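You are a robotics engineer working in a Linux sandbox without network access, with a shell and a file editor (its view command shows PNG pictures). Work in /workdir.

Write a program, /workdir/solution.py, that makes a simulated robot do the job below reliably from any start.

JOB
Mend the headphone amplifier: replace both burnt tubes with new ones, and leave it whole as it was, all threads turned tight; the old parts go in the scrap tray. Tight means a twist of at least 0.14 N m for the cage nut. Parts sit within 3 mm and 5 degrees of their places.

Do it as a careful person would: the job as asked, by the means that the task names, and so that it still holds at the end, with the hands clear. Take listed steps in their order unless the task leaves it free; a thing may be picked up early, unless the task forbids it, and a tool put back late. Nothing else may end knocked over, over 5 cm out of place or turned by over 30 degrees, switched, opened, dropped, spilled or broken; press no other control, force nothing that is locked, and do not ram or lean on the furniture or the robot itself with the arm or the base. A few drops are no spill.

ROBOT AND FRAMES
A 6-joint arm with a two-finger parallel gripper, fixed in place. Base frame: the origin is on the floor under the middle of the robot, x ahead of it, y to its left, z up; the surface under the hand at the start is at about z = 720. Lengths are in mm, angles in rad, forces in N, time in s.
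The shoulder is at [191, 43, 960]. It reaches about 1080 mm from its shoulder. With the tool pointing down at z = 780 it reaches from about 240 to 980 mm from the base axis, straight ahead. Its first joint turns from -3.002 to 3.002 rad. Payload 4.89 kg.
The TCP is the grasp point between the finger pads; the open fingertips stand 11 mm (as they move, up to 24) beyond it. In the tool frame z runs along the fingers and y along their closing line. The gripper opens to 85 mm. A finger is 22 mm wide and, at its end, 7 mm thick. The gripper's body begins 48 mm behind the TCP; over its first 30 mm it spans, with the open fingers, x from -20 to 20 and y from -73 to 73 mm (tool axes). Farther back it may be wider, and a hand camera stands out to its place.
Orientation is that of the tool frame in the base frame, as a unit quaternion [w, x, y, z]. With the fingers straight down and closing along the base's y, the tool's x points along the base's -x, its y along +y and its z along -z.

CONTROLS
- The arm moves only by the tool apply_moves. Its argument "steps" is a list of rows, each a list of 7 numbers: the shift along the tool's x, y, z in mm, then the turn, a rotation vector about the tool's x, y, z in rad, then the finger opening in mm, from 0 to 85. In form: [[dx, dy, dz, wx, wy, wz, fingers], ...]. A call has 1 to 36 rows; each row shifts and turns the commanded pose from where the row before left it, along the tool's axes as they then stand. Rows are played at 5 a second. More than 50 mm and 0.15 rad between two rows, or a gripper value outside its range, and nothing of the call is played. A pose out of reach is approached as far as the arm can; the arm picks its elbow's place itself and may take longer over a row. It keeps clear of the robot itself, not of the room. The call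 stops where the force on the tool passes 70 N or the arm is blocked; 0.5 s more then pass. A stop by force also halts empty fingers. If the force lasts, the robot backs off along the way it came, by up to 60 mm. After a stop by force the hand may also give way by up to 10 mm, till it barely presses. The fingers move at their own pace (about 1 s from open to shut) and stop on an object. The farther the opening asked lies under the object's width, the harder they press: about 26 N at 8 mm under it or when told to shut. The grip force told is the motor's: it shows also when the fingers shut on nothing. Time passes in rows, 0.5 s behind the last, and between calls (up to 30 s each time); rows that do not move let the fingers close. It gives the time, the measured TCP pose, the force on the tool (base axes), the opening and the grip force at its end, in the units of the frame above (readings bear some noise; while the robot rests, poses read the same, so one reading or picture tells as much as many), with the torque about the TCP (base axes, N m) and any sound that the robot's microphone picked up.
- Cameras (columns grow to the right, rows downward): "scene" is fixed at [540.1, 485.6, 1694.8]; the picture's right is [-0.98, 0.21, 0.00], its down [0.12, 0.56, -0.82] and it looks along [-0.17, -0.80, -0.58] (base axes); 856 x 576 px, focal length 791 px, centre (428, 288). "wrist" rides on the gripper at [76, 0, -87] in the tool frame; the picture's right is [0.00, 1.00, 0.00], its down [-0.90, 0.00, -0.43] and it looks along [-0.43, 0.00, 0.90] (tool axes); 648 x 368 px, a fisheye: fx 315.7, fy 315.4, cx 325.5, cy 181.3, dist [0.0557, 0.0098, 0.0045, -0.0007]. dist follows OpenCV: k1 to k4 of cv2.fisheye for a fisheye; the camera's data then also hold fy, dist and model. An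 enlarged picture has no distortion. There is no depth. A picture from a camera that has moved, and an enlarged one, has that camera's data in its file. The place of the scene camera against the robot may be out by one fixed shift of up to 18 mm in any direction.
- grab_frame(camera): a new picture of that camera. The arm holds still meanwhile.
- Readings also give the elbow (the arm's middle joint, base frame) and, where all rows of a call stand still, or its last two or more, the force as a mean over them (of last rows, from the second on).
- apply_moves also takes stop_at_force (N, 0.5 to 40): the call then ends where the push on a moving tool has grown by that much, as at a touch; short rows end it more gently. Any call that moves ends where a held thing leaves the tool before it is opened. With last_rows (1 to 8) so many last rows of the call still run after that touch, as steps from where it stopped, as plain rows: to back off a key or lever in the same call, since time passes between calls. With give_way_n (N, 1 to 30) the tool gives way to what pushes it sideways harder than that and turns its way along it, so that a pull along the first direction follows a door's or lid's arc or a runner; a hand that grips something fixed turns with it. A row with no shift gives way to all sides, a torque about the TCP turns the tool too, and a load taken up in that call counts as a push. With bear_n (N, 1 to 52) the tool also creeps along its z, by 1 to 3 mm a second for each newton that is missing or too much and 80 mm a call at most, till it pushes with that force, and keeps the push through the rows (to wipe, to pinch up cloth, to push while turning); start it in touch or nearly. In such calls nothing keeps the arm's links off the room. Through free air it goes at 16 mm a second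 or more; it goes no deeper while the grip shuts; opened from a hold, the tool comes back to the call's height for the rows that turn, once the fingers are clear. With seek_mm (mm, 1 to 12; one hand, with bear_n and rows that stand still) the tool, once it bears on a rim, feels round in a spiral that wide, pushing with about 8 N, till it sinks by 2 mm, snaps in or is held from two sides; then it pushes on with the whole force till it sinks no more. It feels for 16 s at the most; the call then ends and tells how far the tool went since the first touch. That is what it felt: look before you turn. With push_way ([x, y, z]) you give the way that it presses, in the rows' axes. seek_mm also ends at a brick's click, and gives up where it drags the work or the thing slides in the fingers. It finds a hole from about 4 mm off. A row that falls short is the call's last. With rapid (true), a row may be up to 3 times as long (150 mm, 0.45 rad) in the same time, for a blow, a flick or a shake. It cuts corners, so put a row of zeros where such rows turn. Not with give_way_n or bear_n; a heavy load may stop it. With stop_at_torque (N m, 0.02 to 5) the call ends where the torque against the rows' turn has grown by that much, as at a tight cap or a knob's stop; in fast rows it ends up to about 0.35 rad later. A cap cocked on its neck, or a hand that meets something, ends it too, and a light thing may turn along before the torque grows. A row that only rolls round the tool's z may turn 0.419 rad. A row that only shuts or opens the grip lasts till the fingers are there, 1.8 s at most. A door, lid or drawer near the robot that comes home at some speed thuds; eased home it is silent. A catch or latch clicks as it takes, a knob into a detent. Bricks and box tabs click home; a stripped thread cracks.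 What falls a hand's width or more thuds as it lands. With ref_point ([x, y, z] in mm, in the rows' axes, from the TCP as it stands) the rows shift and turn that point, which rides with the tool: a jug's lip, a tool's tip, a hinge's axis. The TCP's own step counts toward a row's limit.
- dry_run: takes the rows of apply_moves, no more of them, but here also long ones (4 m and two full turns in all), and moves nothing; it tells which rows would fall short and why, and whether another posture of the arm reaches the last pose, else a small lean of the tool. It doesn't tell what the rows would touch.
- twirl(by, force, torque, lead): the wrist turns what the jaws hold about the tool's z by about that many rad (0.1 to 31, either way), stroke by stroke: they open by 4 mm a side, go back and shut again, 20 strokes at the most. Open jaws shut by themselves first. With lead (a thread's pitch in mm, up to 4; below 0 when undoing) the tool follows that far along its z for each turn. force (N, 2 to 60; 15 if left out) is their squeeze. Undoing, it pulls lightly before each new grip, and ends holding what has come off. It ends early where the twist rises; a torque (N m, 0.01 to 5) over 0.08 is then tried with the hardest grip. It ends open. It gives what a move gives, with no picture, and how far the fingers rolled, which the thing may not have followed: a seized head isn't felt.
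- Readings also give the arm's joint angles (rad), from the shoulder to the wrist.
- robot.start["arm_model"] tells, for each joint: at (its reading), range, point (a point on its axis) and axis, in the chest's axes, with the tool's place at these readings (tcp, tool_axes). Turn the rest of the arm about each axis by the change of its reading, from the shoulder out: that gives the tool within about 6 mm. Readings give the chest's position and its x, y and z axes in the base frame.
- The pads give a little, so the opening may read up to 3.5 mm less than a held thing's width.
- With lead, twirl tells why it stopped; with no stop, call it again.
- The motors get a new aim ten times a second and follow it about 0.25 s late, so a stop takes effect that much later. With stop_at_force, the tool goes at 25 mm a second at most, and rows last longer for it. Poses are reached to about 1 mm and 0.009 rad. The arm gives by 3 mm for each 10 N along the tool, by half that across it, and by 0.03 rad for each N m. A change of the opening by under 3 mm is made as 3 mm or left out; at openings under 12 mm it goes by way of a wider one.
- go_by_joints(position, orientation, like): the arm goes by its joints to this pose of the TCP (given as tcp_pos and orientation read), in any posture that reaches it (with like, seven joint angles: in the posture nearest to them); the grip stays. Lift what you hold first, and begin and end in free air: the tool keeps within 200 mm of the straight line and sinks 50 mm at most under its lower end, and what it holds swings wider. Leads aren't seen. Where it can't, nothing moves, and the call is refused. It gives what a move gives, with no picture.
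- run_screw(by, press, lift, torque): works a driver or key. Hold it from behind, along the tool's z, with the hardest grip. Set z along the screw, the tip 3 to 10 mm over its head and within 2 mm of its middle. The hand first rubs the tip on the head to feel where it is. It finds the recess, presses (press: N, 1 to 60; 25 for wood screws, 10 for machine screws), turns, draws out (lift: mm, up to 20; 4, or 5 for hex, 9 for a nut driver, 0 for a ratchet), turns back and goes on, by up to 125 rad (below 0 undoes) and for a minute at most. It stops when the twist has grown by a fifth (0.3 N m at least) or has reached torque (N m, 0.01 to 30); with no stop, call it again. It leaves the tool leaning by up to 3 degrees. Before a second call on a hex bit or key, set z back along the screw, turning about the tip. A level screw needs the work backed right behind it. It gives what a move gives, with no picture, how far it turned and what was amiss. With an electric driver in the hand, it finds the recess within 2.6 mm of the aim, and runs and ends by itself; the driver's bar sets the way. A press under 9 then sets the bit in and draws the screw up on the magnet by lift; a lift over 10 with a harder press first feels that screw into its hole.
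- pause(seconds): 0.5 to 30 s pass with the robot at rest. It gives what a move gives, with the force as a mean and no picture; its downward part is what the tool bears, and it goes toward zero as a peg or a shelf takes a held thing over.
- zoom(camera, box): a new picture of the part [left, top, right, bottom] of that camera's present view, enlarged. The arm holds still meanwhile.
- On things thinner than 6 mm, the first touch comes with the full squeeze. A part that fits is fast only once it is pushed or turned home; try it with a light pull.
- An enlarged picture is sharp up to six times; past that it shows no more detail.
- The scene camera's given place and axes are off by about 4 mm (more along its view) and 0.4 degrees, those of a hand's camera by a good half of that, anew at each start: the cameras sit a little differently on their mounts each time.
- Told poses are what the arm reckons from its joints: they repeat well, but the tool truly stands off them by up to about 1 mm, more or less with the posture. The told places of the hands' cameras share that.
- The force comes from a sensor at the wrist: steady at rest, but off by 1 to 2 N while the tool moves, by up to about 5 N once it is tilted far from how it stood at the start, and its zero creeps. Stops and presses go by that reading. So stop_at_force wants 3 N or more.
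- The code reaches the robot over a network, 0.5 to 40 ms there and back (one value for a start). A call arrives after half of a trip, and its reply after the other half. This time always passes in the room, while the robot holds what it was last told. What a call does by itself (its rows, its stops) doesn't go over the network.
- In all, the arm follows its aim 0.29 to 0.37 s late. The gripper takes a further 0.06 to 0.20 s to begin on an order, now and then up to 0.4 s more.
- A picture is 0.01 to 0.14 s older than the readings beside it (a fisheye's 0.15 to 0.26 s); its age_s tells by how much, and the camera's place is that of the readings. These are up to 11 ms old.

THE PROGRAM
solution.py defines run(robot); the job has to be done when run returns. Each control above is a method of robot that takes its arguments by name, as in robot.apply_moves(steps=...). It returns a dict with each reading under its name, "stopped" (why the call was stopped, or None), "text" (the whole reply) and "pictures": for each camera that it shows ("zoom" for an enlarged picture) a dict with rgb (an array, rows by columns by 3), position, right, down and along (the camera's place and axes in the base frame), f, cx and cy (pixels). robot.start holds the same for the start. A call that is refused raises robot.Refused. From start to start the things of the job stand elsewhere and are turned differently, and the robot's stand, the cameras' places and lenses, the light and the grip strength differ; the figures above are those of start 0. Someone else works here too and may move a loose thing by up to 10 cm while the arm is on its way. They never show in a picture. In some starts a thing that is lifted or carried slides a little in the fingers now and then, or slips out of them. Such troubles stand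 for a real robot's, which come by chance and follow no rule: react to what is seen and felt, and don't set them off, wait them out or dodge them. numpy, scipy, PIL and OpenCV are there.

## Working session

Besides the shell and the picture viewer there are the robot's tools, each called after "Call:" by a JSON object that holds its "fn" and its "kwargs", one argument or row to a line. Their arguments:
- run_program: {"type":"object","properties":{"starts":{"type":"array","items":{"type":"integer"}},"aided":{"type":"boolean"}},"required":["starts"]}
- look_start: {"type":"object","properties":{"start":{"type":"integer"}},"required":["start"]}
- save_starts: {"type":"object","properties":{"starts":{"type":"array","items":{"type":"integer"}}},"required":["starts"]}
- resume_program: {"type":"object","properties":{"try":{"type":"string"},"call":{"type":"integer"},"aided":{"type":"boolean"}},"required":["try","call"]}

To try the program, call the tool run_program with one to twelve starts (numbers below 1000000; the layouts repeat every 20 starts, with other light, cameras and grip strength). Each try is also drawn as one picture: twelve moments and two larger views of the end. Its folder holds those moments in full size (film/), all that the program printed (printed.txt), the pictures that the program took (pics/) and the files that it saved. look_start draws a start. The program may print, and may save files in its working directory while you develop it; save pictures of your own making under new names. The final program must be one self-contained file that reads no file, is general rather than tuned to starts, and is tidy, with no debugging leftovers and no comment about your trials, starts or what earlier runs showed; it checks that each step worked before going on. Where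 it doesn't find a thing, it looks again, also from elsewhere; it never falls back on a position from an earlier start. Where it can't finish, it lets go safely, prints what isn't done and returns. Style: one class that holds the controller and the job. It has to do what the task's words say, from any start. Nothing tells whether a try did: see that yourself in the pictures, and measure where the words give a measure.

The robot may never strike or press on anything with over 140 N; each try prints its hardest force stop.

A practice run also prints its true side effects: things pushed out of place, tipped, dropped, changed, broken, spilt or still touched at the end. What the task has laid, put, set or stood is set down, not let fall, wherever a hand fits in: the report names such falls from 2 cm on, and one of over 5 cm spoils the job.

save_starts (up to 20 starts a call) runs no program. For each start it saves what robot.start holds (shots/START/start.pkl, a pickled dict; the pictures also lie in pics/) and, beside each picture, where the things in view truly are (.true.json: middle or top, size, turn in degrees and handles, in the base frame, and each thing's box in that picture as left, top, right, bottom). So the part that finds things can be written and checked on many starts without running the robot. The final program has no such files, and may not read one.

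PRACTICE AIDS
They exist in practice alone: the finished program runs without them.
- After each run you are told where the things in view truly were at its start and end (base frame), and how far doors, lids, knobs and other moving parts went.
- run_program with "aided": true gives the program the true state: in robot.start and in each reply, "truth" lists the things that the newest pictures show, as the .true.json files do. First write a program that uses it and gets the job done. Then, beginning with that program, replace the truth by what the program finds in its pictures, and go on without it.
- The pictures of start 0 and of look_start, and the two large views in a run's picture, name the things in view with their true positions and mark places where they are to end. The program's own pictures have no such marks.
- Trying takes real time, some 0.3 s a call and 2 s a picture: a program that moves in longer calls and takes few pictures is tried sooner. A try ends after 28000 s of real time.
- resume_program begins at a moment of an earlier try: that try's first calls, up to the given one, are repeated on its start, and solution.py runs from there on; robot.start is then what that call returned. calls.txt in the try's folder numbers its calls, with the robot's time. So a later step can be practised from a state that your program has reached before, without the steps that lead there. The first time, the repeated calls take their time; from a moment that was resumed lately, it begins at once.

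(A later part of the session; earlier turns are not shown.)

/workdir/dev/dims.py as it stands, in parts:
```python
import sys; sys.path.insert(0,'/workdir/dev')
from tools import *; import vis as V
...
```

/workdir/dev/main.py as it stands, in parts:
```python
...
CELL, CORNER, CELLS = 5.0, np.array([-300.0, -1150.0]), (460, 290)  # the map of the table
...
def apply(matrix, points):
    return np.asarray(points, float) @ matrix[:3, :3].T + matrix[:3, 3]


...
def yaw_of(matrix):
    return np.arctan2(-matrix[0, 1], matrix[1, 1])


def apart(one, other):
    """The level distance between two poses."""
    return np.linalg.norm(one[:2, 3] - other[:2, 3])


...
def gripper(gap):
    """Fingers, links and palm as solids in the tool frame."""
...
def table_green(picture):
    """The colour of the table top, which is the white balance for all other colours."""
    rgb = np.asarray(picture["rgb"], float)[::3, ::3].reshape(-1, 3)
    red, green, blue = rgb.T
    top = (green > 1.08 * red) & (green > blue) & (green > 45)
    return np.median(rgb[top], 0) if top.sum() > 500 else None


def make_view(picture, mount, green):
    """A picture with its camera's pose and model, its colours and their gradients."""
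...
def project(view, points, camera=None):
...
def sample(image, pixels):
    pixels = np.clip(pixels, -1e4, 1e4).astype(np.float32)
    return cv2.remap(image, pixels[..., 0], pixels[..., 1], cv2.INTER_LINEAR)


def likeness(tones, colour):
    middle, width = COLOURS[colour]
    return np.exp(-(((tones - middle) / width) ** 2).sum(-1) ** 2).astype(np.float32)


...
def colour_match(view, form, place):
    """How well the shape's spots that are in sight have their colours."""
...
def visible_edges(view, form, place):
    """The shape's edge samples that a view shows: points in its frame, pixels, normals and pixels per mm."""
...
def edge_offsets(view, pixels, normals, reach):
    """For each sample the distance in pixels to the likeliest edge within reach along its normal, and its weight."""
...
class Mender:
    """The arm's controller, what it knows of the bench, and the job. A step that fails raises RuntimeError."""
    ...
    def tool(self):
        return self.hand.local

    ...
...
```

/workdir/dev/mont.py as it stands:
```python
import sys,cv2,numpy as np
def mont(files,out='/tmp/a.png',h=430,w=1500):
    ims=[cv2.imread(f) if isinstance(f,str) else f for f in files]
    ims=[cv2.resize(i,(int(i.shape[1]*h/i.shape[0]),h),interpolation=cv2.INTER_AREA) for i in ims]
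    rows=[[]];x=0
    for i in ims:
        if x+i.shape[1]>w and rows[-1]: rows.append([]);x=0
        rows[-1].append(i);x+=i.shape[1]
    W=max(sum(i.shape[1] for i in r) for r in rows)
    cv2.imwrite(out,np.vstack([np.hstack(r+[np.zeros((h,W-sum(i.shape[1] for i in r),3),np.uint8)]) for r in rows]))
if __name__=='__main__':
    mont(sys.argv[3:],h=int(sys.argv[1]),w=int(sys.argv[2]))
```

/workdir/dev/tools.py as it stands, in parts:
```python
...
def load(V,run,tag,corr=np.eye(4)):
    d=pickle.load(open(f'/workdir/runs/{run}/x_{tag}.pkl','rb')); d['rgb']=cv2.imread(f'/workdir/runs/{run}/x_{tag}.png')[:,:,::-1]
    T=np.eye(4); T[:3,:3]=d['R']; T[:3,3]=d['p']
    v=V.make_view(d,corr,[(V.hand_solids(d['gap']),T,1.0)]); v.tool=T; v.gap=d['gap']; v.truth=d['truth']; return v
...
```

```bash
        """Fit a free-standing thing near a guess, and take that as its place if edges and colours bear it out."""
        form = self.assembly(item)
        self.hiding(view, *self.family(item))
        place, share = measure(view, form, guess, [7, 7, 0, 0, 0, 0.06 * (item.turns < 3)], 1.5)
        seen = share > 0.5 and colour_match(view, form, place) > 0.65
        if seen:
            item.local = place
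        return seen

    def search(self, item, views, centre, radius):
        """Search the views for a free-standing thing on the table."""
        if item.turns > 2:
            yaws = [0.0]
        elif item.local is None:
            yaws = turns(120)
        else:
            yaws = yaw_of(item.local) + np.linspace(-1.5, 1.5, 61)
        for view in views:
            view.bodies = view.hand + ([(self.held.form.solids, where(self.held), 2)] if self.held else [])
        taken = [where(other) for other in self.known(*self.family(item), self.held)]
        guess = colour_search(views, self.assembly(item).spots, (*centre, TABLE), radius, yaws, taken)
        nearest = sorted(views, key=lambda view: np.linalg.norm(project(view, guess[:3, 3]) - view.size * [0.5, 0.4]))
        return any(self.confirm(item, view, guess) for view in nearest[:2])

    def find(self, item):
        """See where a free-standing thing is now, from here or else from higher up; gives the last view."""
        view = self.look()
        if self.confirm(item, view, item.local):
            return view
        x, y = item.local[:2, 3] - BASE
        views = []
        for turn in (0, -0.25, 0.25):
            self.cross(outlook(np.arctan2(y, x) + turn, np.clip(np.hypot(x, y), 380, 720), 1130))
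            views.append(self.look())
            if self.search(item, views, item.local[:2, 3], 130 + 50 * len(views)):
                return views[-1]
        raise RuntimeError(f"the {item.name} was not found")

    def chart(self, view):
        """Which cells of the table's map a view shows green, and which it shows covered by something unknown."""
        rows, columns = np.indices(CELLS)
        pixels = project(view, np.dstack([CORNER + CELL * np.dstack([columns, rows]), np.full(CELLS, TABLE)]))
        green = likeness(sample(view.tone, pixels), "green") > 0.3
        bodies = view.hand + [(item.form.solids, where(item), 9) for item in self.known()]
        other = (~green & in_sight(view, pixels, bodies)).astype(np.uint8)
        return green & in_picture(view, pixels), cv2.morphologyEx(other, cv2.MORPH_OPEN, np.ones((3, 3))) > 0

    def survey(self):
        """Find amplifier, stand and tray from high above, and map the free table top."""
        x, y = self.tool[:2, 3] - BASE
        bearing, views = np.arctan2(y, x), []
        self.go(within_reach(raised(self.aim, max(0, 1200 - self.aim[2, 3]))))
        for turn in (0, -0.7, 0.7, -1.4, 1.4):
            self.go(outlook(np.clip(bearing + turn, -1.9, 1.9), 560, 1230))
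            views.append(self.look())
            if self.search(self.amplifier, views[-1:], self.tool[:2, 3], 520):
                break
        else:
            raise RuntimeError("the amplifier was not found")
        x, y = self.amplifier.local[:2, 3] - BASE
        side = np.sign(self.tool[1, 3] - self.amplifier.local[1, 3]) or 1
        for turn in (0.45, 0, -0.45):
            self.go(outlook(np.arctan2(y, x) + side * turn, 640, 1230))
            views.append(self.look())
        for item in (self.amplifier, self.tray, self.stand):
            if not self.search(item, views, self.amplifier.local[:2, 3], 150 if item is self.amplifier else 650):
                raise RuntimeError(f"the {item.name} was not found")
        for green, other in map(self.chart, views):
            self.free, self.clutter = self.free | green, self.clutter | other
        _, labels, facts, _ = cv2.connectedComponentsWithStats(self.free.astype(np.uint8), connectivity=4)
        top = np.zeros(CELLS, np.uint8)
        cv2.fillConvexPoly(top, cv2.convexHull(np.argwhere(labels == 1 + facts[1:, 4].argmax())[:, ::-1]), 1)
        self.free &= top > 0
        self.clutter = cv2.morphologyEx(top * (self.clutter & ~self.free), cv2.MORPH_OPEN, np.ones((5, 5))) > 0

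    @property
    def elbow_room(self):
        """For each cell of the map, how far it is to the nearest unknown thing."""
        return CELL * cv2.distanceTransform((~self.clutter).astype(np.uint8), cv2.DIST_L2, 3)

    def calibrate(self):
        """Learn how the camera truly sits on the hand from three views of the closed amplifier."""
        form, sightings = self.assembly(self.amplifier), []
        for yaw in (np.pi / 2, np.pi, 0):
            self.cross(self.amplifier.local @ level(z=280, yaw=yaw) @ DOWN)
            view = self.hiding(self.look(apply(self.amplifier.local, (0, 10, 157)), 340), *self.family(self.amplifier))
            place, share = measure(view, form, self.amplifier.local, [10, 10, 4, 0, 0, 0.03], 1.6,
                                   [10, 10, 4, 0.01, 0.01, 0.03])
            if share < 0.5:
                self.find(self.amplifier)
                raise RuntimeError("the amplifier was not where it had been seen")
            sightings.append((view, visible_edges(view, form, place)))
        change, place, misfit = solve_mount(sightings, self.amplifier.local)
        if misfit > 0.6:
            raise RuntimeError("the views of the amplifier do not agree")
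        self.mount = self.mount @ change
        self.amplifier.local = level(*place[:2, 3], TABLE, yaw_of(place))

    def check_hold(self, view):
        """See how the held part lies between the fingers: it may have slid down or tilted."""
        part = self.held
        view.bodies = view.hand
        middle = height_of(part.form) * 0.8
        form, place = shifted(part.form, 0, 0, -middle), where(part) @ level(z=middle)
        start = scan_edges(view, form, raised(place, -4), [1.5, 0, 7, 0, 0, 0], 0.7)
        place, share = fit_edges(view, form, place, [0.5, 0.3, 5, 0.004, 0.02, 0.01 * (part.turns < 3)], start)
        if share > 0.4:
            part.local = inverse(self.tool) @ place @ level(z=-middle)
        return share > 0.4

    def look_at(self, part, place):
        """An enlarged picture of a part at a pose and of what lies round it."""
        return self.look(apply(place, 0.6 * height_of(part.form) * UP), 216 if part.turns > 2 else 350)

    # ------------------------------------------------------------ handling

    def approach(self, item, plan):
        """Go over the tool pose that a plan gives, and see from there that the thing it rests on has not moved."""
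        for _ in range(4):
            before = item.local
            self.cross(plan())
            self.find(item)
            if apart(before, item.local) < 10 and abs(wrap(yaw_of(before) - yaw_of(item.local))) < 0.1:
                return
        raise RuntimeError(f"the {item.name} keeps moving")

    def best_grip(self, part):
        """The least awkward grip, as a tool pose in the part's frame. Tubes may be taken with the hand leaning."""
        place = where(part)
        height = max(part.grip, TABLE + 1.5 + finger_reach(part.width) - place[2, 3])
        leans = (0, -0.13, 0.13, -0.26, 0.26, -0.4, 0.4) if part.form is TUBE else (0,)
        grips = [level(z=height, yaw=yaw) @ pose(turn=(0, lean, 0)) @ DOWN for yaw in turns(part.turns) for lean in leans]
        return min(grips, key=lambda grip: self.strain(place @ grip, part.opening, part))

    def reach_for(self, part):
        """Find a part and bring the open jaws round it; gives the grip."""
        self.opening = part.opening
        self.approach(part.holder or part, lambda: where(part) @ self.best_grip(part))
        grip = self.best_grip(part)
        hover = height_of(part.form) + 55 - grip[2, 3]
        self.go(self.above(where(part) @ grip), within_reach(raised(where(part) @ grip, hover)))
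        view = self.hiding(self.look_at(part, where(part)), part)
        place, share = measure(view, part.form, where(part), [4, 4, 0, 0, 0, 0.03 * (part.turns < 3)], 0.8)
        if share < 0.45:
            raise RuntimeError(f"the {part.name} is not where it should be")
        part.local = part.local @ inverse(where(part)) @ place
        hover = height_of(part.form) + finger_reach(part.opening) + 8 - grip[2, 3]
        self.settle(raised(place @ grip, hover))
        self.feel((place @ grip)[2, 3] - self.aim[2, 3], 6, step=4)
        if self.tool[2, 3] - (place @ grip)[2, 3] > 3:
            raise RuntimeError(f"the fingers met something over the {part.name}")
        return grip

    def shut_on(self, part, grip):
        """Shut the jaws and take the part as held. The pads centre it and turn it square to them."""
        self.jaws(0)
        if abs(self.gap - part.width) > 3:
            raise RuntimeError(f"the jaws did not shut on the {part.name}")
        place = where(part) @ level(yaw=yaw_of(grip) if part.turns > 2 else 0)
        part.holder, part.local, self.held = self.hand, inverse(self.tool) @ place, part
        part.local[1, 3] = 0

    def pick(self, part):
        """Take a part off the amplifier, out of the stand or up from the table."""
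        grip = self.reach_for(part)
        lift = 15 if part.holder is None else part.lift
        if part.form is NUT and part.holder is self.amplifier:
            self.unscrew(part)
            part.local = raised(part.local, self.tool[2, 3] - part.grip - where(part)[2, 3])
            grip = inverse(where(part)) @ self.tool
        self.shut_on(part, grip)
        if self.feel(lift, 30, step=4):
            raise RuntimeError(f"the {part.name} does not come free")

    def let_go(self, holder, place):
        """Open the jaws on a part that rests at a place, and draw the hand up."""
        part, self.held = self.held, None
        part.holder, part.local = holder, place if holder is None else inverse(where(holder)) @ place
        self.jaws(part.opening)
        self.go(within_reach(raised(self.aim, place[2, 3] + height_of(part.form) + 60 - self.aim[2, 3])))

    def best_place(self, options):
        """Of (cost, pose) options for the held part, the pose that suits the hand best."""
        part = self.held
        return min(options, key=lambda o: o[0] + self.strain(o[1] @ inverse(part.local), part.opening, part))[1]

    def parking(self):
        """A place on the free table top for the held part, near the amplifier and with room for the hand."""
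        part = self.held
        blocked = (~self.free | (self.elbow_room < 30)).astype(np.uint8)
        for item in self.known(part):
            corners = (apply(where(item), points_in(item.form.solids, 100))[:, :2] - CORNER) / CELL
            hull = cv2.convexHull(np.rint(corners).astype(np.int32))
            margin = 40 if max(height_of(item.form), height_of(part.form)) > 50 or item is self.stand else 10
            cv2.fillConvexPoly(blocked, hull, 1)
            cv2.polylines(blocked, [hull], True, 1, int(2 * margin / CELL))
        room = CELL * cv2.distanceTransform(1 - blocked, cv2.DIST_L2, 3)
        spots = CORNER + 2 * CELL * np.argwhere(room[::2, ::2] > 10)[:, ::-1]
        radius = np.linalg.norm(spots - BASE, axis=1)
        cost = (np.linalg.norm(spots - self.amplifier.local[:2, 3], axis=1) / 2
                + 10 * np.maximum(np.maximum(400 - radius, radius - 790), 0))
        foot = np.unique(points_in(part.form.solids, 25) * [1, 1, 0], axis=0)
        options = []
        for yaw in turns(24):
            cells = (spots[:, None] + apply(level(yaw=yaw), foot)[:, :2] - CORNER) / CELL
            total = cost + 0.5 * np.maximum(40 - sample(room, cells).min(1), 0) ** 2
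            options.append((total.min(), level(*spots[total.argmin()], TABLE, yaw)))
        return self.best_place(options)

    def set_down(self, holder, place):
        """Lower the held part until it stands at a place, and let it go."""
        part = self.held
        target = place @ inverse(part.local)
        self.go(self.above(target), raised(target, 22))
        touched = self.feel(-30, 4)
        if not touched or where(part)[2, 3] - place[2, 3] > 13:
            raise RuntimeError(f"the {part.name} did not come to stand")
        self.let_go(holder, level(*where(part)[:2, 3], place[2, 3], yaw_of(place)))

    def park(self):
        """Stand the held part on the table, having seen from above that its place is free."""
        place = self.parking()
        for _ in range(3):
            self.cross(place @ inverse(self.held.local))
            view = self.look()
            rows, columns = np.indices(CELLS)
            near = np.hypot(*(CORNER + CELL * np.dstack([columns, rows]) - place[:2, 3]).transpose(2, 0, 1)) < 170
            self.free &= ~(self.chart(view)[1] & near)
            before, place = place, self.parking()
            if apart(before, place) < 40:
                break
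        self.set_down(None, place)

    def scrap(self):
        """Stand the held tube in the scrap tray."""
        def plan():
            options = [(abs(abs(y) - 35) + abs(x) + 3000 * any(
                apart(level(x, y), other.local) < 45 for other in self.family(self.tray)[1:]),
                self.tray.local @ level(x, y, 4, yaw)) for x in (-18, 0, 18) for y in (-50, -35, 0, 35, 50)
                for yaw in turns(12)]
            return self.best_place(options) @ inverse(self.held.local)

        self.approach(self.tray, plan)
        self.set_down(self.tray, plan() @ self.held.local)

    def mount_part(self):
        """Put the held part on its seat in the amplifier. Where it lands beside it, look again and try round it."""
        part, amplifier = self.held, self.amplifier
        seats = [part.seat @ level(yaw=yaw) for yaw in turns(1 if part is self.cage else part.turns)]
        seat = inverse(amplifier.local) @ self.best_place([(0, amplifier.local @ seat) for seat in seats])

        def target():
            return amplifier.local @ seat @ inverse(part.local)

        self.approach(amplifier, target)
        if part is self.cage:
            self.aim_at(part, seat)
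            self.settle(self.above(target()))
            if self.feel(target()[2, 3] + 36 - self.aim[2, 3], 8, step=5):
                raise RuntimeError("the cage met something on its way down")
        for offset in SEEK:
            self.go(raised(target(), 50 if part.form is TUBE else 36))
            self.aim_at(part, seat)
            self.settle(raised(pose((*offset, 0)) @ target(), 24))
            if self.lower_onto(part, seat):
                return
            self.feel(target()[2, 3] + 24 - self.aim[2, 3], 20, step=4)
        raise RuntimeError(f"the {part.name} does not go on")

    def aim_at(self, part, seat):
        """Measure the held part and the amplifier under it in one picture."""
        amplifier = self.amplifier
        view = self.look_at(part, raised(where(part), -10))
        self.check_hold(view)
        self.hiding(view, *self.family(amplifier))
        place, share = measure(view, self.assembly(amplifier), amplifier.local @ part.seat @ inverse(part.seat),
                               [3, 3, 0, 0, 0, 0], 0.8, [1, 1, 0, 0, 0, 0.004])
        if share < 0.45:
            raise RuntimeError("the amplifier is not where it should be")
        if part.mate:
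            self.hiding(view, amplifier)
            mate = shifted(part.mate, seat[0, 3], 0, 0)
            closer, share = fit_edges(view, mate, place, [0.5, 0.5, 0, 0, 0, 0])
            place = closer if share > 0.5 else place
        amplifier.local = place

    def lower_onto(self, part, seat):
        """Lower the held part onto its seat, make it fast and let it go; tells whether it went home."""
        place = self.amplifier.local @ seat

        def height():
            return where(part)[2, 3] - place[2, 3]

        self.feel(-height() - 4, 4)
        if height() > part.touch + 2.5:
            self.feel(-height() - 4, 8)
        if height() > part.touch + 2.5:
            self.check_hold(self.look_at(part, where(part)))
        if height() > part.touch + 3.5:
            return False
        if part.form is NUT:
            return self.screw_on(part, place)
        if part.push and not self.press_home(part):
            return False
        self.let_go(self.amplifier, self.amplifier.local @ part.seat)
        return True

    def press_home(self, part):
        """Push until the part snaps in, or holds against a light pull."""
        for force in (part.push, part.push + 9):
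            reply = self.feel(-force / 2 - 6, force, step=1.5)
            if reply and "snap" in str(reply.get("heard")) or self.feel(4, 3, step=1):
                return True
            self.feel(-8, 4)
        return False

    # ------------------------------------------------------------ threads

    def regrip(self, nut, roll, z):
        """Open the jaws, roll the wrist back, bring the TCP to a height and shut them again."""
        self.opening = nut.opening - 2
        rows = [self.row(), self.row(self.aim[2, 3] - z)] + self.rolling(roll - self.roll) + [self.row()] * 2
        self.opening, self.aim = 0, raised(self.aim, z - self.aim[2, 3])
        self.play(rows + [self.row()])
        if abs(self.gap - nut.width) > 3:
            raise RuntimeError("the jaws did not shut on the cage nut")

    def unscrew(self, nut):
        """Turn the nut off stroke by stroke, until a light pull lifts it."""
        z = where(nut)[2, 3] + nut.grip
        for _ in range(12):
            self.regrip(nut, ROLL, z)
            self.play(self.rolling(-2 * ROLL, PITCH))
            z += PITCH * ROLL / np.pi
            if not self.feel(6, 4, step=1):
                return
        raise RuntimeError("the cage nut does not come off")

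    def screw_on(self, nut, place):
        """Start the nut on its stud, run it down and turn it tight; tells whether the thread caught."""
        self.feel(2, 10)
        self.play(self.rolling(-ROLL - self.roll))
        self.feel(-6, 3, step=1)
        self.play(self.rolling(2 * ROLL, PITCH, 0.3), bear_n=4)
        if not self.feel(5, 3.5, step=1):
            return False
        self.held, nut.holder, nut.local = None, self.amplifier, nut.seat
        z, zeros, snug = place[2, 3] + nut.grip + nut.touch, [], 0
        for _ in range(45):
            if self.roll > ROLL - 0.15:
                z = max(z - PITCH * ROLL / np.pi, place[2, 3] + nut.grip)
                self.regrip(nut, -ROLL, z)
                zeros.append(self.twist)
            zero = np.median(zeros) if zeros else 0.0
            if snug:
                self.play(self.rolling(0.08) + [self.row()] * 2)
                if self.twist - zero > TWIST:
                    self.held = nut
                    self.let_go(self.amplifier, self.amplifier.local @ nut.seat)
                    return True
                snug = 4 if self.twist - zero > 0.06 else snug - 1
            else:
                stopped = self.play(self.rolling(ROLL - self.roll, PITCH), stop_at_torque=0.08)["stopped"]
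                snug = 4 if stopped or self.twist - zero > 0.06 else 0
        raise RuntimeError("the cage nut does not come tight")

    # ------------------------------------------------------------ the job

    def persist(self, step, tries=4):
        """Do a step; after a mishap, get the hand clear and do it again."""
        for left in range(tries - 1, -1, -1):
            try:
                return step()
            except RuntimeError:
                if not left:
                    raise
                self.draw_back()

    def draw_back(self):
        if not self.held:
            self.jaws(min(max(self.gap + 12, 32), 85))
        self.feel(min(self.above(self.aim)[2, 3] - self.aim[2, 3] + 2, 130), 30, step=5)

    def move(self, part, put):
        """Take a part from wherever it is and put it somewhere."""
        def step():
            if self.held is not part:
                self.pick(part)
            put()
        self.persist(step)

    def mend(self):
        steps = ([("take off a cage nut", nut, self.park) for nut in self.nuts]
                 + [("take off the cage", self.cage, self.park)]
                 + [("take off a cap", cap, self.park) for cap in self.caps]
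                 + [("take off the retainer", self.retainer, self.park)]
                 + [("scrap a burnt tube", tube, self.scrap) for tube in self.burnt]
                 + [("fit a new tube", tube, self.mount_part) for tube in self.new]
                 + [("refit the retainer", self.retainer, self.mount_part)]
                 + [("refit a cap", cap, self.mount_part) for cap in self.caps]
                 + [("refit the cage", self.cage, self.mount_part)]
                 + [("tighten a cage nut", nut, self.mount_part) for nut in self.nuts])
        try:
            self.persist(self.survey, 2)
            self.persist(self.calibrate)
            while steps:
                self.move(*steps[0][1:])
                steps.pop(0)
        except (RuntimeError, self.robot.Refused) as mishap:
            print(f"Stopped: {mishap}. Not done: {', '.join(step[0] for step in steps)}.")
        self.retire()

    def retire(self):
        """Put down what is still held and take the hand away."""
        try:
            self.draw_back()
            if self.held:
                self.persist(self.park)
            self.go(within_reach(raised(self.above(self.aim), 100)))
        except (RuntimeError, self.robot.Refused) as mishap:
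            print(f"The hand could not be cleared: {mishap}.")


def run(robot):
    Mender(robot).mend()
E
cat > dev/hook.py <<'E'


# ======== dev hook ========
import time as _time, pickle as _pickle, traceback as _tb
_LOG=open('log.txt','w'); _S=SimpleNamespace(m=None,n=0,t=0,truth=[],pic=0,depth=0,last={},seen={})
np.set_printoptions(precision=2,suppress=True,linewidth=200)
def _log(*a): print(f'{_S.n:4d} {_S.t:6.1f}'+' '*_S.depth,*a,file=_LOG,flush=True)
def _p(P): return '(%.1f %.1f %.1f y%.1f t%.1f)'%(*P[:3,3],np.degrees(yaw_of(P)),np.degrees(np.arccos(min(1,abs(P[2,2])))))
class _Spy:
    def __init__(s,r): s.r=r; s.start=r.start; s.Refused=r.Refused
    def __getattr__(s,name):
        def f(**k):
            try: r=getattr(s.r,name)(**k)
            except s.r.Refused as e: _log('REFUSED',name,str(e)[:300],k); raise
            _S.n+=1; _S.t=r.get('time_s',_S.t)
            if 'truth' in r:
                _S.truth=r['truth']
                for t in r['truth']:
                    if t['name'] in('headphone amplifier','tube stand','scrap tray','amplifier leaflet') and 'centre' in t:
                        o=_S.seen.get(t['name'])
                        if o is not None and np.linalg.norm(np.array(o)-t['centre'])>2.1: _log('MOVED',t['name'],o,t['centre'],t['yaw'])
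                        if o is None or np.linalg.norm(np.array(o)-t['centre'])>2.1: _S.seen[t['name']]=t['centre']
            if 'tcp_pos' in r:
                _log('.',len(k.get('steps',[])),{a:b for a,b in k.items() if a!='steps'} or '',r['tcp_pos'],'F',r['force'],'Tz',r['torque'][2],'g',r['finger_gap'],'j7',r['joint angles'][-1],(r['stopped'] or '')[8:75],r.get('heard') or '')
                if r['stopped'] and 'as much as was asked' not in r['stopped'] and 'amount asked' not in r['stopped']: _log('STOP',r['text'][:700].replace('\n',' / '))
            else:
                _S.pic=_S.n; _S.picture=list(r['pictures'].values())[0]
            return r
        return f
def _wrap(name):
    f=getattr(Mender,name)
    def g(self,*a,**k):
        _log('>',name,*[x.name if hasattr(x,'name') else _p(x) if isinstance(x,np.ndarray) and x.shape==(4,4) else '' for x in a]); _S.depth+=1
        try: r=f(self,*a,**k)
        except RuntimeError as e:
            if not hasattr(e,'told'): e.told=1; _log('MISHAP',e); _truth(None)
            raise
        finally: _S.depth-=1
        if name in('confirm','search','check_hold','lower_onto','press_home'): _log('<',name,r)
        if name=='settle': _log('< miss',self.tool[:3,3]-a[0][:3,3])
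        if name=='check_hold': _log('  hold',_p(self.held.local)); _truth(self.held)
        if name=='calibrate': _log('  mount',self.mount[:3,3],np.degrees(turn_of(self.mount)))
        if name in('let_go','shut_on'): _truth(None,self.tool)
        return r
    setattr(Mender,name,g)
def _truth(item,near=None):
    for t in _S.truth:
        if 'centre' not in t: continue
        P=where(item) if item else near
        if (P is None and t['name'] not in('amplifier leaflet',) and 'shirt' not in t['name']) or (P is not None and np.linalg.norm(P[:2,3]-t['centre'][:2])<10):
            _log('  T',t['name'],t['centre'],t['yaw'],t['tilt'],t['foot_top_z'],*(['est',_p(P)] if item else []))
for _n in('survey','calibrate','pick','reach_for','shut_on','let_go','park','scrap','mount_part','aim_at','lower_onto','press_home','unscrew','screw_on','set_down','find','search','confirm','check_hold','settle','draw_back','retire','recover','stand_up','locate','inspect'):
    if hasattr(Mender,_n): _wrap(_n)
_look=Mender.look
def _look2(self,*a,**k):
    v=_look(self,*a,**k); v.n=_S.n; v.rgb=np.ascontiguousarray(_S.picture['rgb'][:,:,::-1]); v.draw=v.rgb.copy()
    d={a:b for a,b in _S.picture.items() if a!='rgb'}
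    st=dict(pic=d,tool=self.tool,gap=self.gap,mount=self.mount,green=self.green,truth=_S.truth,opening=self.opening,roll=self.roll,
        things=[(t.name,None if t.holder is None else 'hand' if t.holder is self.hand else [u is t.holder for u in self.things].index(True),t.local,getattr(t,'lost',False)) for t in self.things],free=np.packbits(self.free),clutter=np.packbits(self.clutter))
    _pickle.dump(st,open(f'v{v.n:04d}.pkl','wb')); cv2.imwrite(f'v{v.n:04d}.jpg',v.rgb,[cv2.IMWRITE_JPEG_QUALITY,96]); return v
Mender.look=_look2
_fit=fit_edges
def fit_edges(view,form,place,slack,start=None):
    P,q=_fit(view,form,place,slack,start); d=inverse(place)@P
    p,px,n,sc=visible_edges(view,form,P)
    _log(f'fit v{view.n} n{len(p)} q{q:.2f}',_p(P),'d',d[:3,3],np.degrees(turn_of(d)),'col %.2f'%colour_match(view,form,P) if form.spots else '')
    return P,q
_solve=solve_mount
def solve_mount(*a):
    r=_solve(*a); _log('misfit %.2f'%r[2],_p(r[1])); return r
def run(robot):
    t0=_time.time()
    try: Mender(_Spy(robot)).mend()
    except Exception: _log(_tb.format_exc()); print(_tb.format_exc()[-400:])
    _log('END real',_time.time()-t0)
E
cat > dev/mk.sh <<'E'
#!/bin/bash
cd /workdir; if [ "$1" = final ]; then cp dev/main.py solution.py; else cat dev/main.py dev/hook.py ${1:+dev/$1.py} > solution.py; fi; python3 -m py_compile solution.py && wc -l solution.py
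E
chmod +x dev/mk.sh; dev/mk.sh
```

```text
1209 solution.py
```

```bash
cd /workdir; cat > dev/off.py <<'E'
import sys,pickle,cv2,time,glob,numpy as np
sys.path.insert(0,'/workdir/dev')
import main as V
from main import *
from mont import mont
np.set_printoptions(precision=2,suppress=True,linewidth=190)
class Fake:
    Refused=KeyError
    def __init__(s): s.start=pickle.load(open('/workdir/shots/0/start.pkl','rb'))
def old(m,run,tag):
    d=pickle.load(open(f'/workdir/runs/{run}/x_{tag}.pkl','rb')); d['rgb']=cv2.imread(f'/workdir/runs/{run}/x_{tag}.png')[:,:,::-1]
    T=np.eye(4); T[:3,:3]=d['R']; T[:3,3]=d['p']; m.hand.local=m.aim=T; m.gap=d['gap']
    if m.green is None: m.green=table_green(d)
    v=make_view(d,m.mount,m.green); v.hand=[(gripper(d['gap']),T,.8)]; v.truth=d['truth']; v.rgb=d['rgb']; return v
def state(run,n):
    """Mender and view as at picture n of a hooked run"""
    f=glob.glob(f'/workdir/runs/{run}*')[0]; s=pickle.load(open(f'{f}/v{n:04d}.pkl','rb')); m=Mender(Fake())
    d=dict(s['pic']); d['rgb']=cv2.imread(f'{f}/v{n:04d}.jpg')[:,:,::-1]
    m.hand.local=m.aim=s['tool']; m.gap=s['gap']; m.mount=s['mount']; m.green=s['green']; m.opening=s['opening']; m.roll=s['roll']
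    m.free,m.clutter=[np.unpackbits(s[k])[:CELLS[0]*CELLS[1]].reshape(CELLS)>0 for k in('free','clutter')]
    for t,(nm,h,l,lost) in zip(m.things,s['things']):
        t.holder=None if h is None else m.hand if h=='hand' else m.things[h]; t.local=l; t.lost=lost
        if h=='hand': m.held=t
    v=make_view(d,m.mount,m.green); v.hand=[(gripper(m.gap),m.tool,.8)]; v.truth=s['truth']; v.rgb=d['rgb']; return m,v
def draw(v,items,k=1,spots=False):
    im=cv2.resize(np.ascontiguousarray(v.rgb[:,:,::-1]).astype(np.uint8),None,fx=k,fy=k,interpolation=cv2.INTER_CUBIC)
    for form,place in items:
        p,px,n,sc=visible_edges(v,form,place)
        if len(p):
            off,w=edge_offsets(v,px,n,np.maximum(.45*sc,1.65))
            for q,o,ww,s in zip(px,off,w,sc):
                cv2.circle(im,tuple(np.round(((q+.5)*k-.5)*8).astype(int)),10,(0,255,0) if ww>.5 and abs(o)<.65*max(.45*s,1.65) else (0,0,255),-1,cv2.LINE_AA,3)
        if spots:
            for s in form.spots:
                q=project(v,apply(place,[s[:3]])); l=likeness(sample(v.tone,q[None])[0,0],s[3])
                cv2.circle(im,tuple(np.round((q[0]+.5)*k).astype(int)),4,(255,255,0) if l>.5 else (255,0,255),1)
    return im
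def tr(v,name): return [t for t in v.truth if t['name']==name and 'centre' in t]
E
cat > /tmp/t9.py <<'E'
import sys; sys.path.insert(0,'/workdir/dev')
from off import *
_m=V.measure
def meas(view,form,place,*a,**k):
    r=_m(view,form,place,*a,**k); print('  [q%.2f c%.2f d%.0f]'%(r[1],colour_match(view,form,r[0]),apart(place,r[0])),end=''); return r
V.measure=meas
for f in sorted(glob.glob('/workdir/runs/00[68]*/x_over.pkl')):
    run=f.split('/')[-2]; m=Mender(Fake()); vs=[old(m,run,t) for t in (['arc0','arc1','arc2'] if '006' in run else [])+['over']]; v=vs[-1]
    print(run,end=' '); t0=time.time()
    for it,nm,c,r in ((m.amplifier,'tube cage',m.tool[:2,3],520),(m.tray,'scrap tray',None,650),(m.stand,'tube stand',None,650)):
        ok=m.search(it,vs,c if c is not None else m.amplifier.local[:2,3],r); T=tr(v,nm)
        print(' ',ok, (np.round(it.local[:2,3]-T[0]['centre'][:2]),round((np.degrees(yaw_of(it.local))-T[0]['yaw']+90)%180-90,1)) if ok and T else '',end='')
        if not ok and it is m.amplifier: break
    print(' t%.1f'%(time.time()-t0))
E
python3 /tmp/t9.py | sed 's/array//g; s/np.float64//g'
```

```text
006_start0   [q0.84 c0.96 d2]  True (([ 0., -1.]), (-0.1))  [q0.85 c0.89 d3]  True   [q0.13 c0.57 d7]  [q0.30 c0.46 d13]  False  t1.7
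006_start11   [q0.66 c0.91 d6]  True (([1., 3.]), (0.0))  [q0.86 c0.98 d10]  True   [q0.58 c0.79 d6]  True  t1.4
006_start2   [q0.58 c0.93 d1]  True (([0., 6.]), (-0.1))  [q0.64 c0.89 d7]  True   [q0.49 c0.82 d5]  [q0.50 c0.65 d8]  True  t1.5
006_start3   [q0.78 c0.91 d1]  True (([-0., -2.]), (0.3))  [q0.62 c0.83 d5]  True   [q0.72 c0.87 d3]  True  t1.4
006_start4   [q0.84 c0.96 d1]  True (([-3.,  1.]), (0.4))  [q0.74 c0.88 d6]  True   [q0.70 c0.89 d7]  True  t1.4
006_start7   [q0.79 c0.92 d1]  True (([-1., -3.]), (0.4))  [q0.59 c0.89 d5]  True   [q0.70 c0.97 d5]  True  t1.4
008_start1   [q0.85 c0.94 d1]  True (([ 2., -1.]), (-0.2))  [q0.56 c0.91 d2]  True   [q0.66 c0.90 d3]  True  t0.8
008_start10   [q0.70 c0.92 d1]  True (([-2., -4.]), (0.1))  [q0.87 c0.73 d9]  True   [q0.60 c0.80 d6]  True  t0.8
008_start12   [q0.84 c0.92 d1]  True (([2., 2.]), (0.1))  [q0.79 c0.73 d6]  True   [q0.67 c0.94 d4]  True  t0.8
008_start13   [q0.82 c0.93 d1]  True (([3., 0.]), (0.7))  [q0.62 c0.75 d9]  True   [q0.69 c0.48 d6]  False  t0.8
008_start14   [q0.75 c0.93 d2]  True (([-2., -1.]), (0.1))  [q0.74 c0.77 d7]  True   [q0.66 c0.63 d8]  False  t0.8
008_start15   [q0.73 c0.96 d2]  True (([-5.,  5.]), (0.0))  [q0.73 c0.71 d8]  True   [q0.69 c0.93 d3]  True  t0.8
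008_start5   [q0.79 c0.99 d2]  True (([-4., -2.]), (0.3))  [q0.86 c0.72 d8]  True   [q0.69 c0.77 d7]  True  t0.8
008_start6   [q0.76 c0.95 d2]  True (([-0.,  3.]), (0.1))  [q0.55 c0.92 d3]  True   [q0.62 c0.75 d7]  True  t0.8
008_start8   [q0.80 c0.96 d2]  True (([2., 1.]), (-0.3))  [q0.73 c0.72 d6]  True   [q0.71 c0.95 d6]  True  t0.8
008_start9   [q0.70 c0.96 d0]  True (([ 1., -1.]), (0.3))  [q0.78 c0.74 d11]  True   [q0.74 c0.97 d3]  True  t0.8
```

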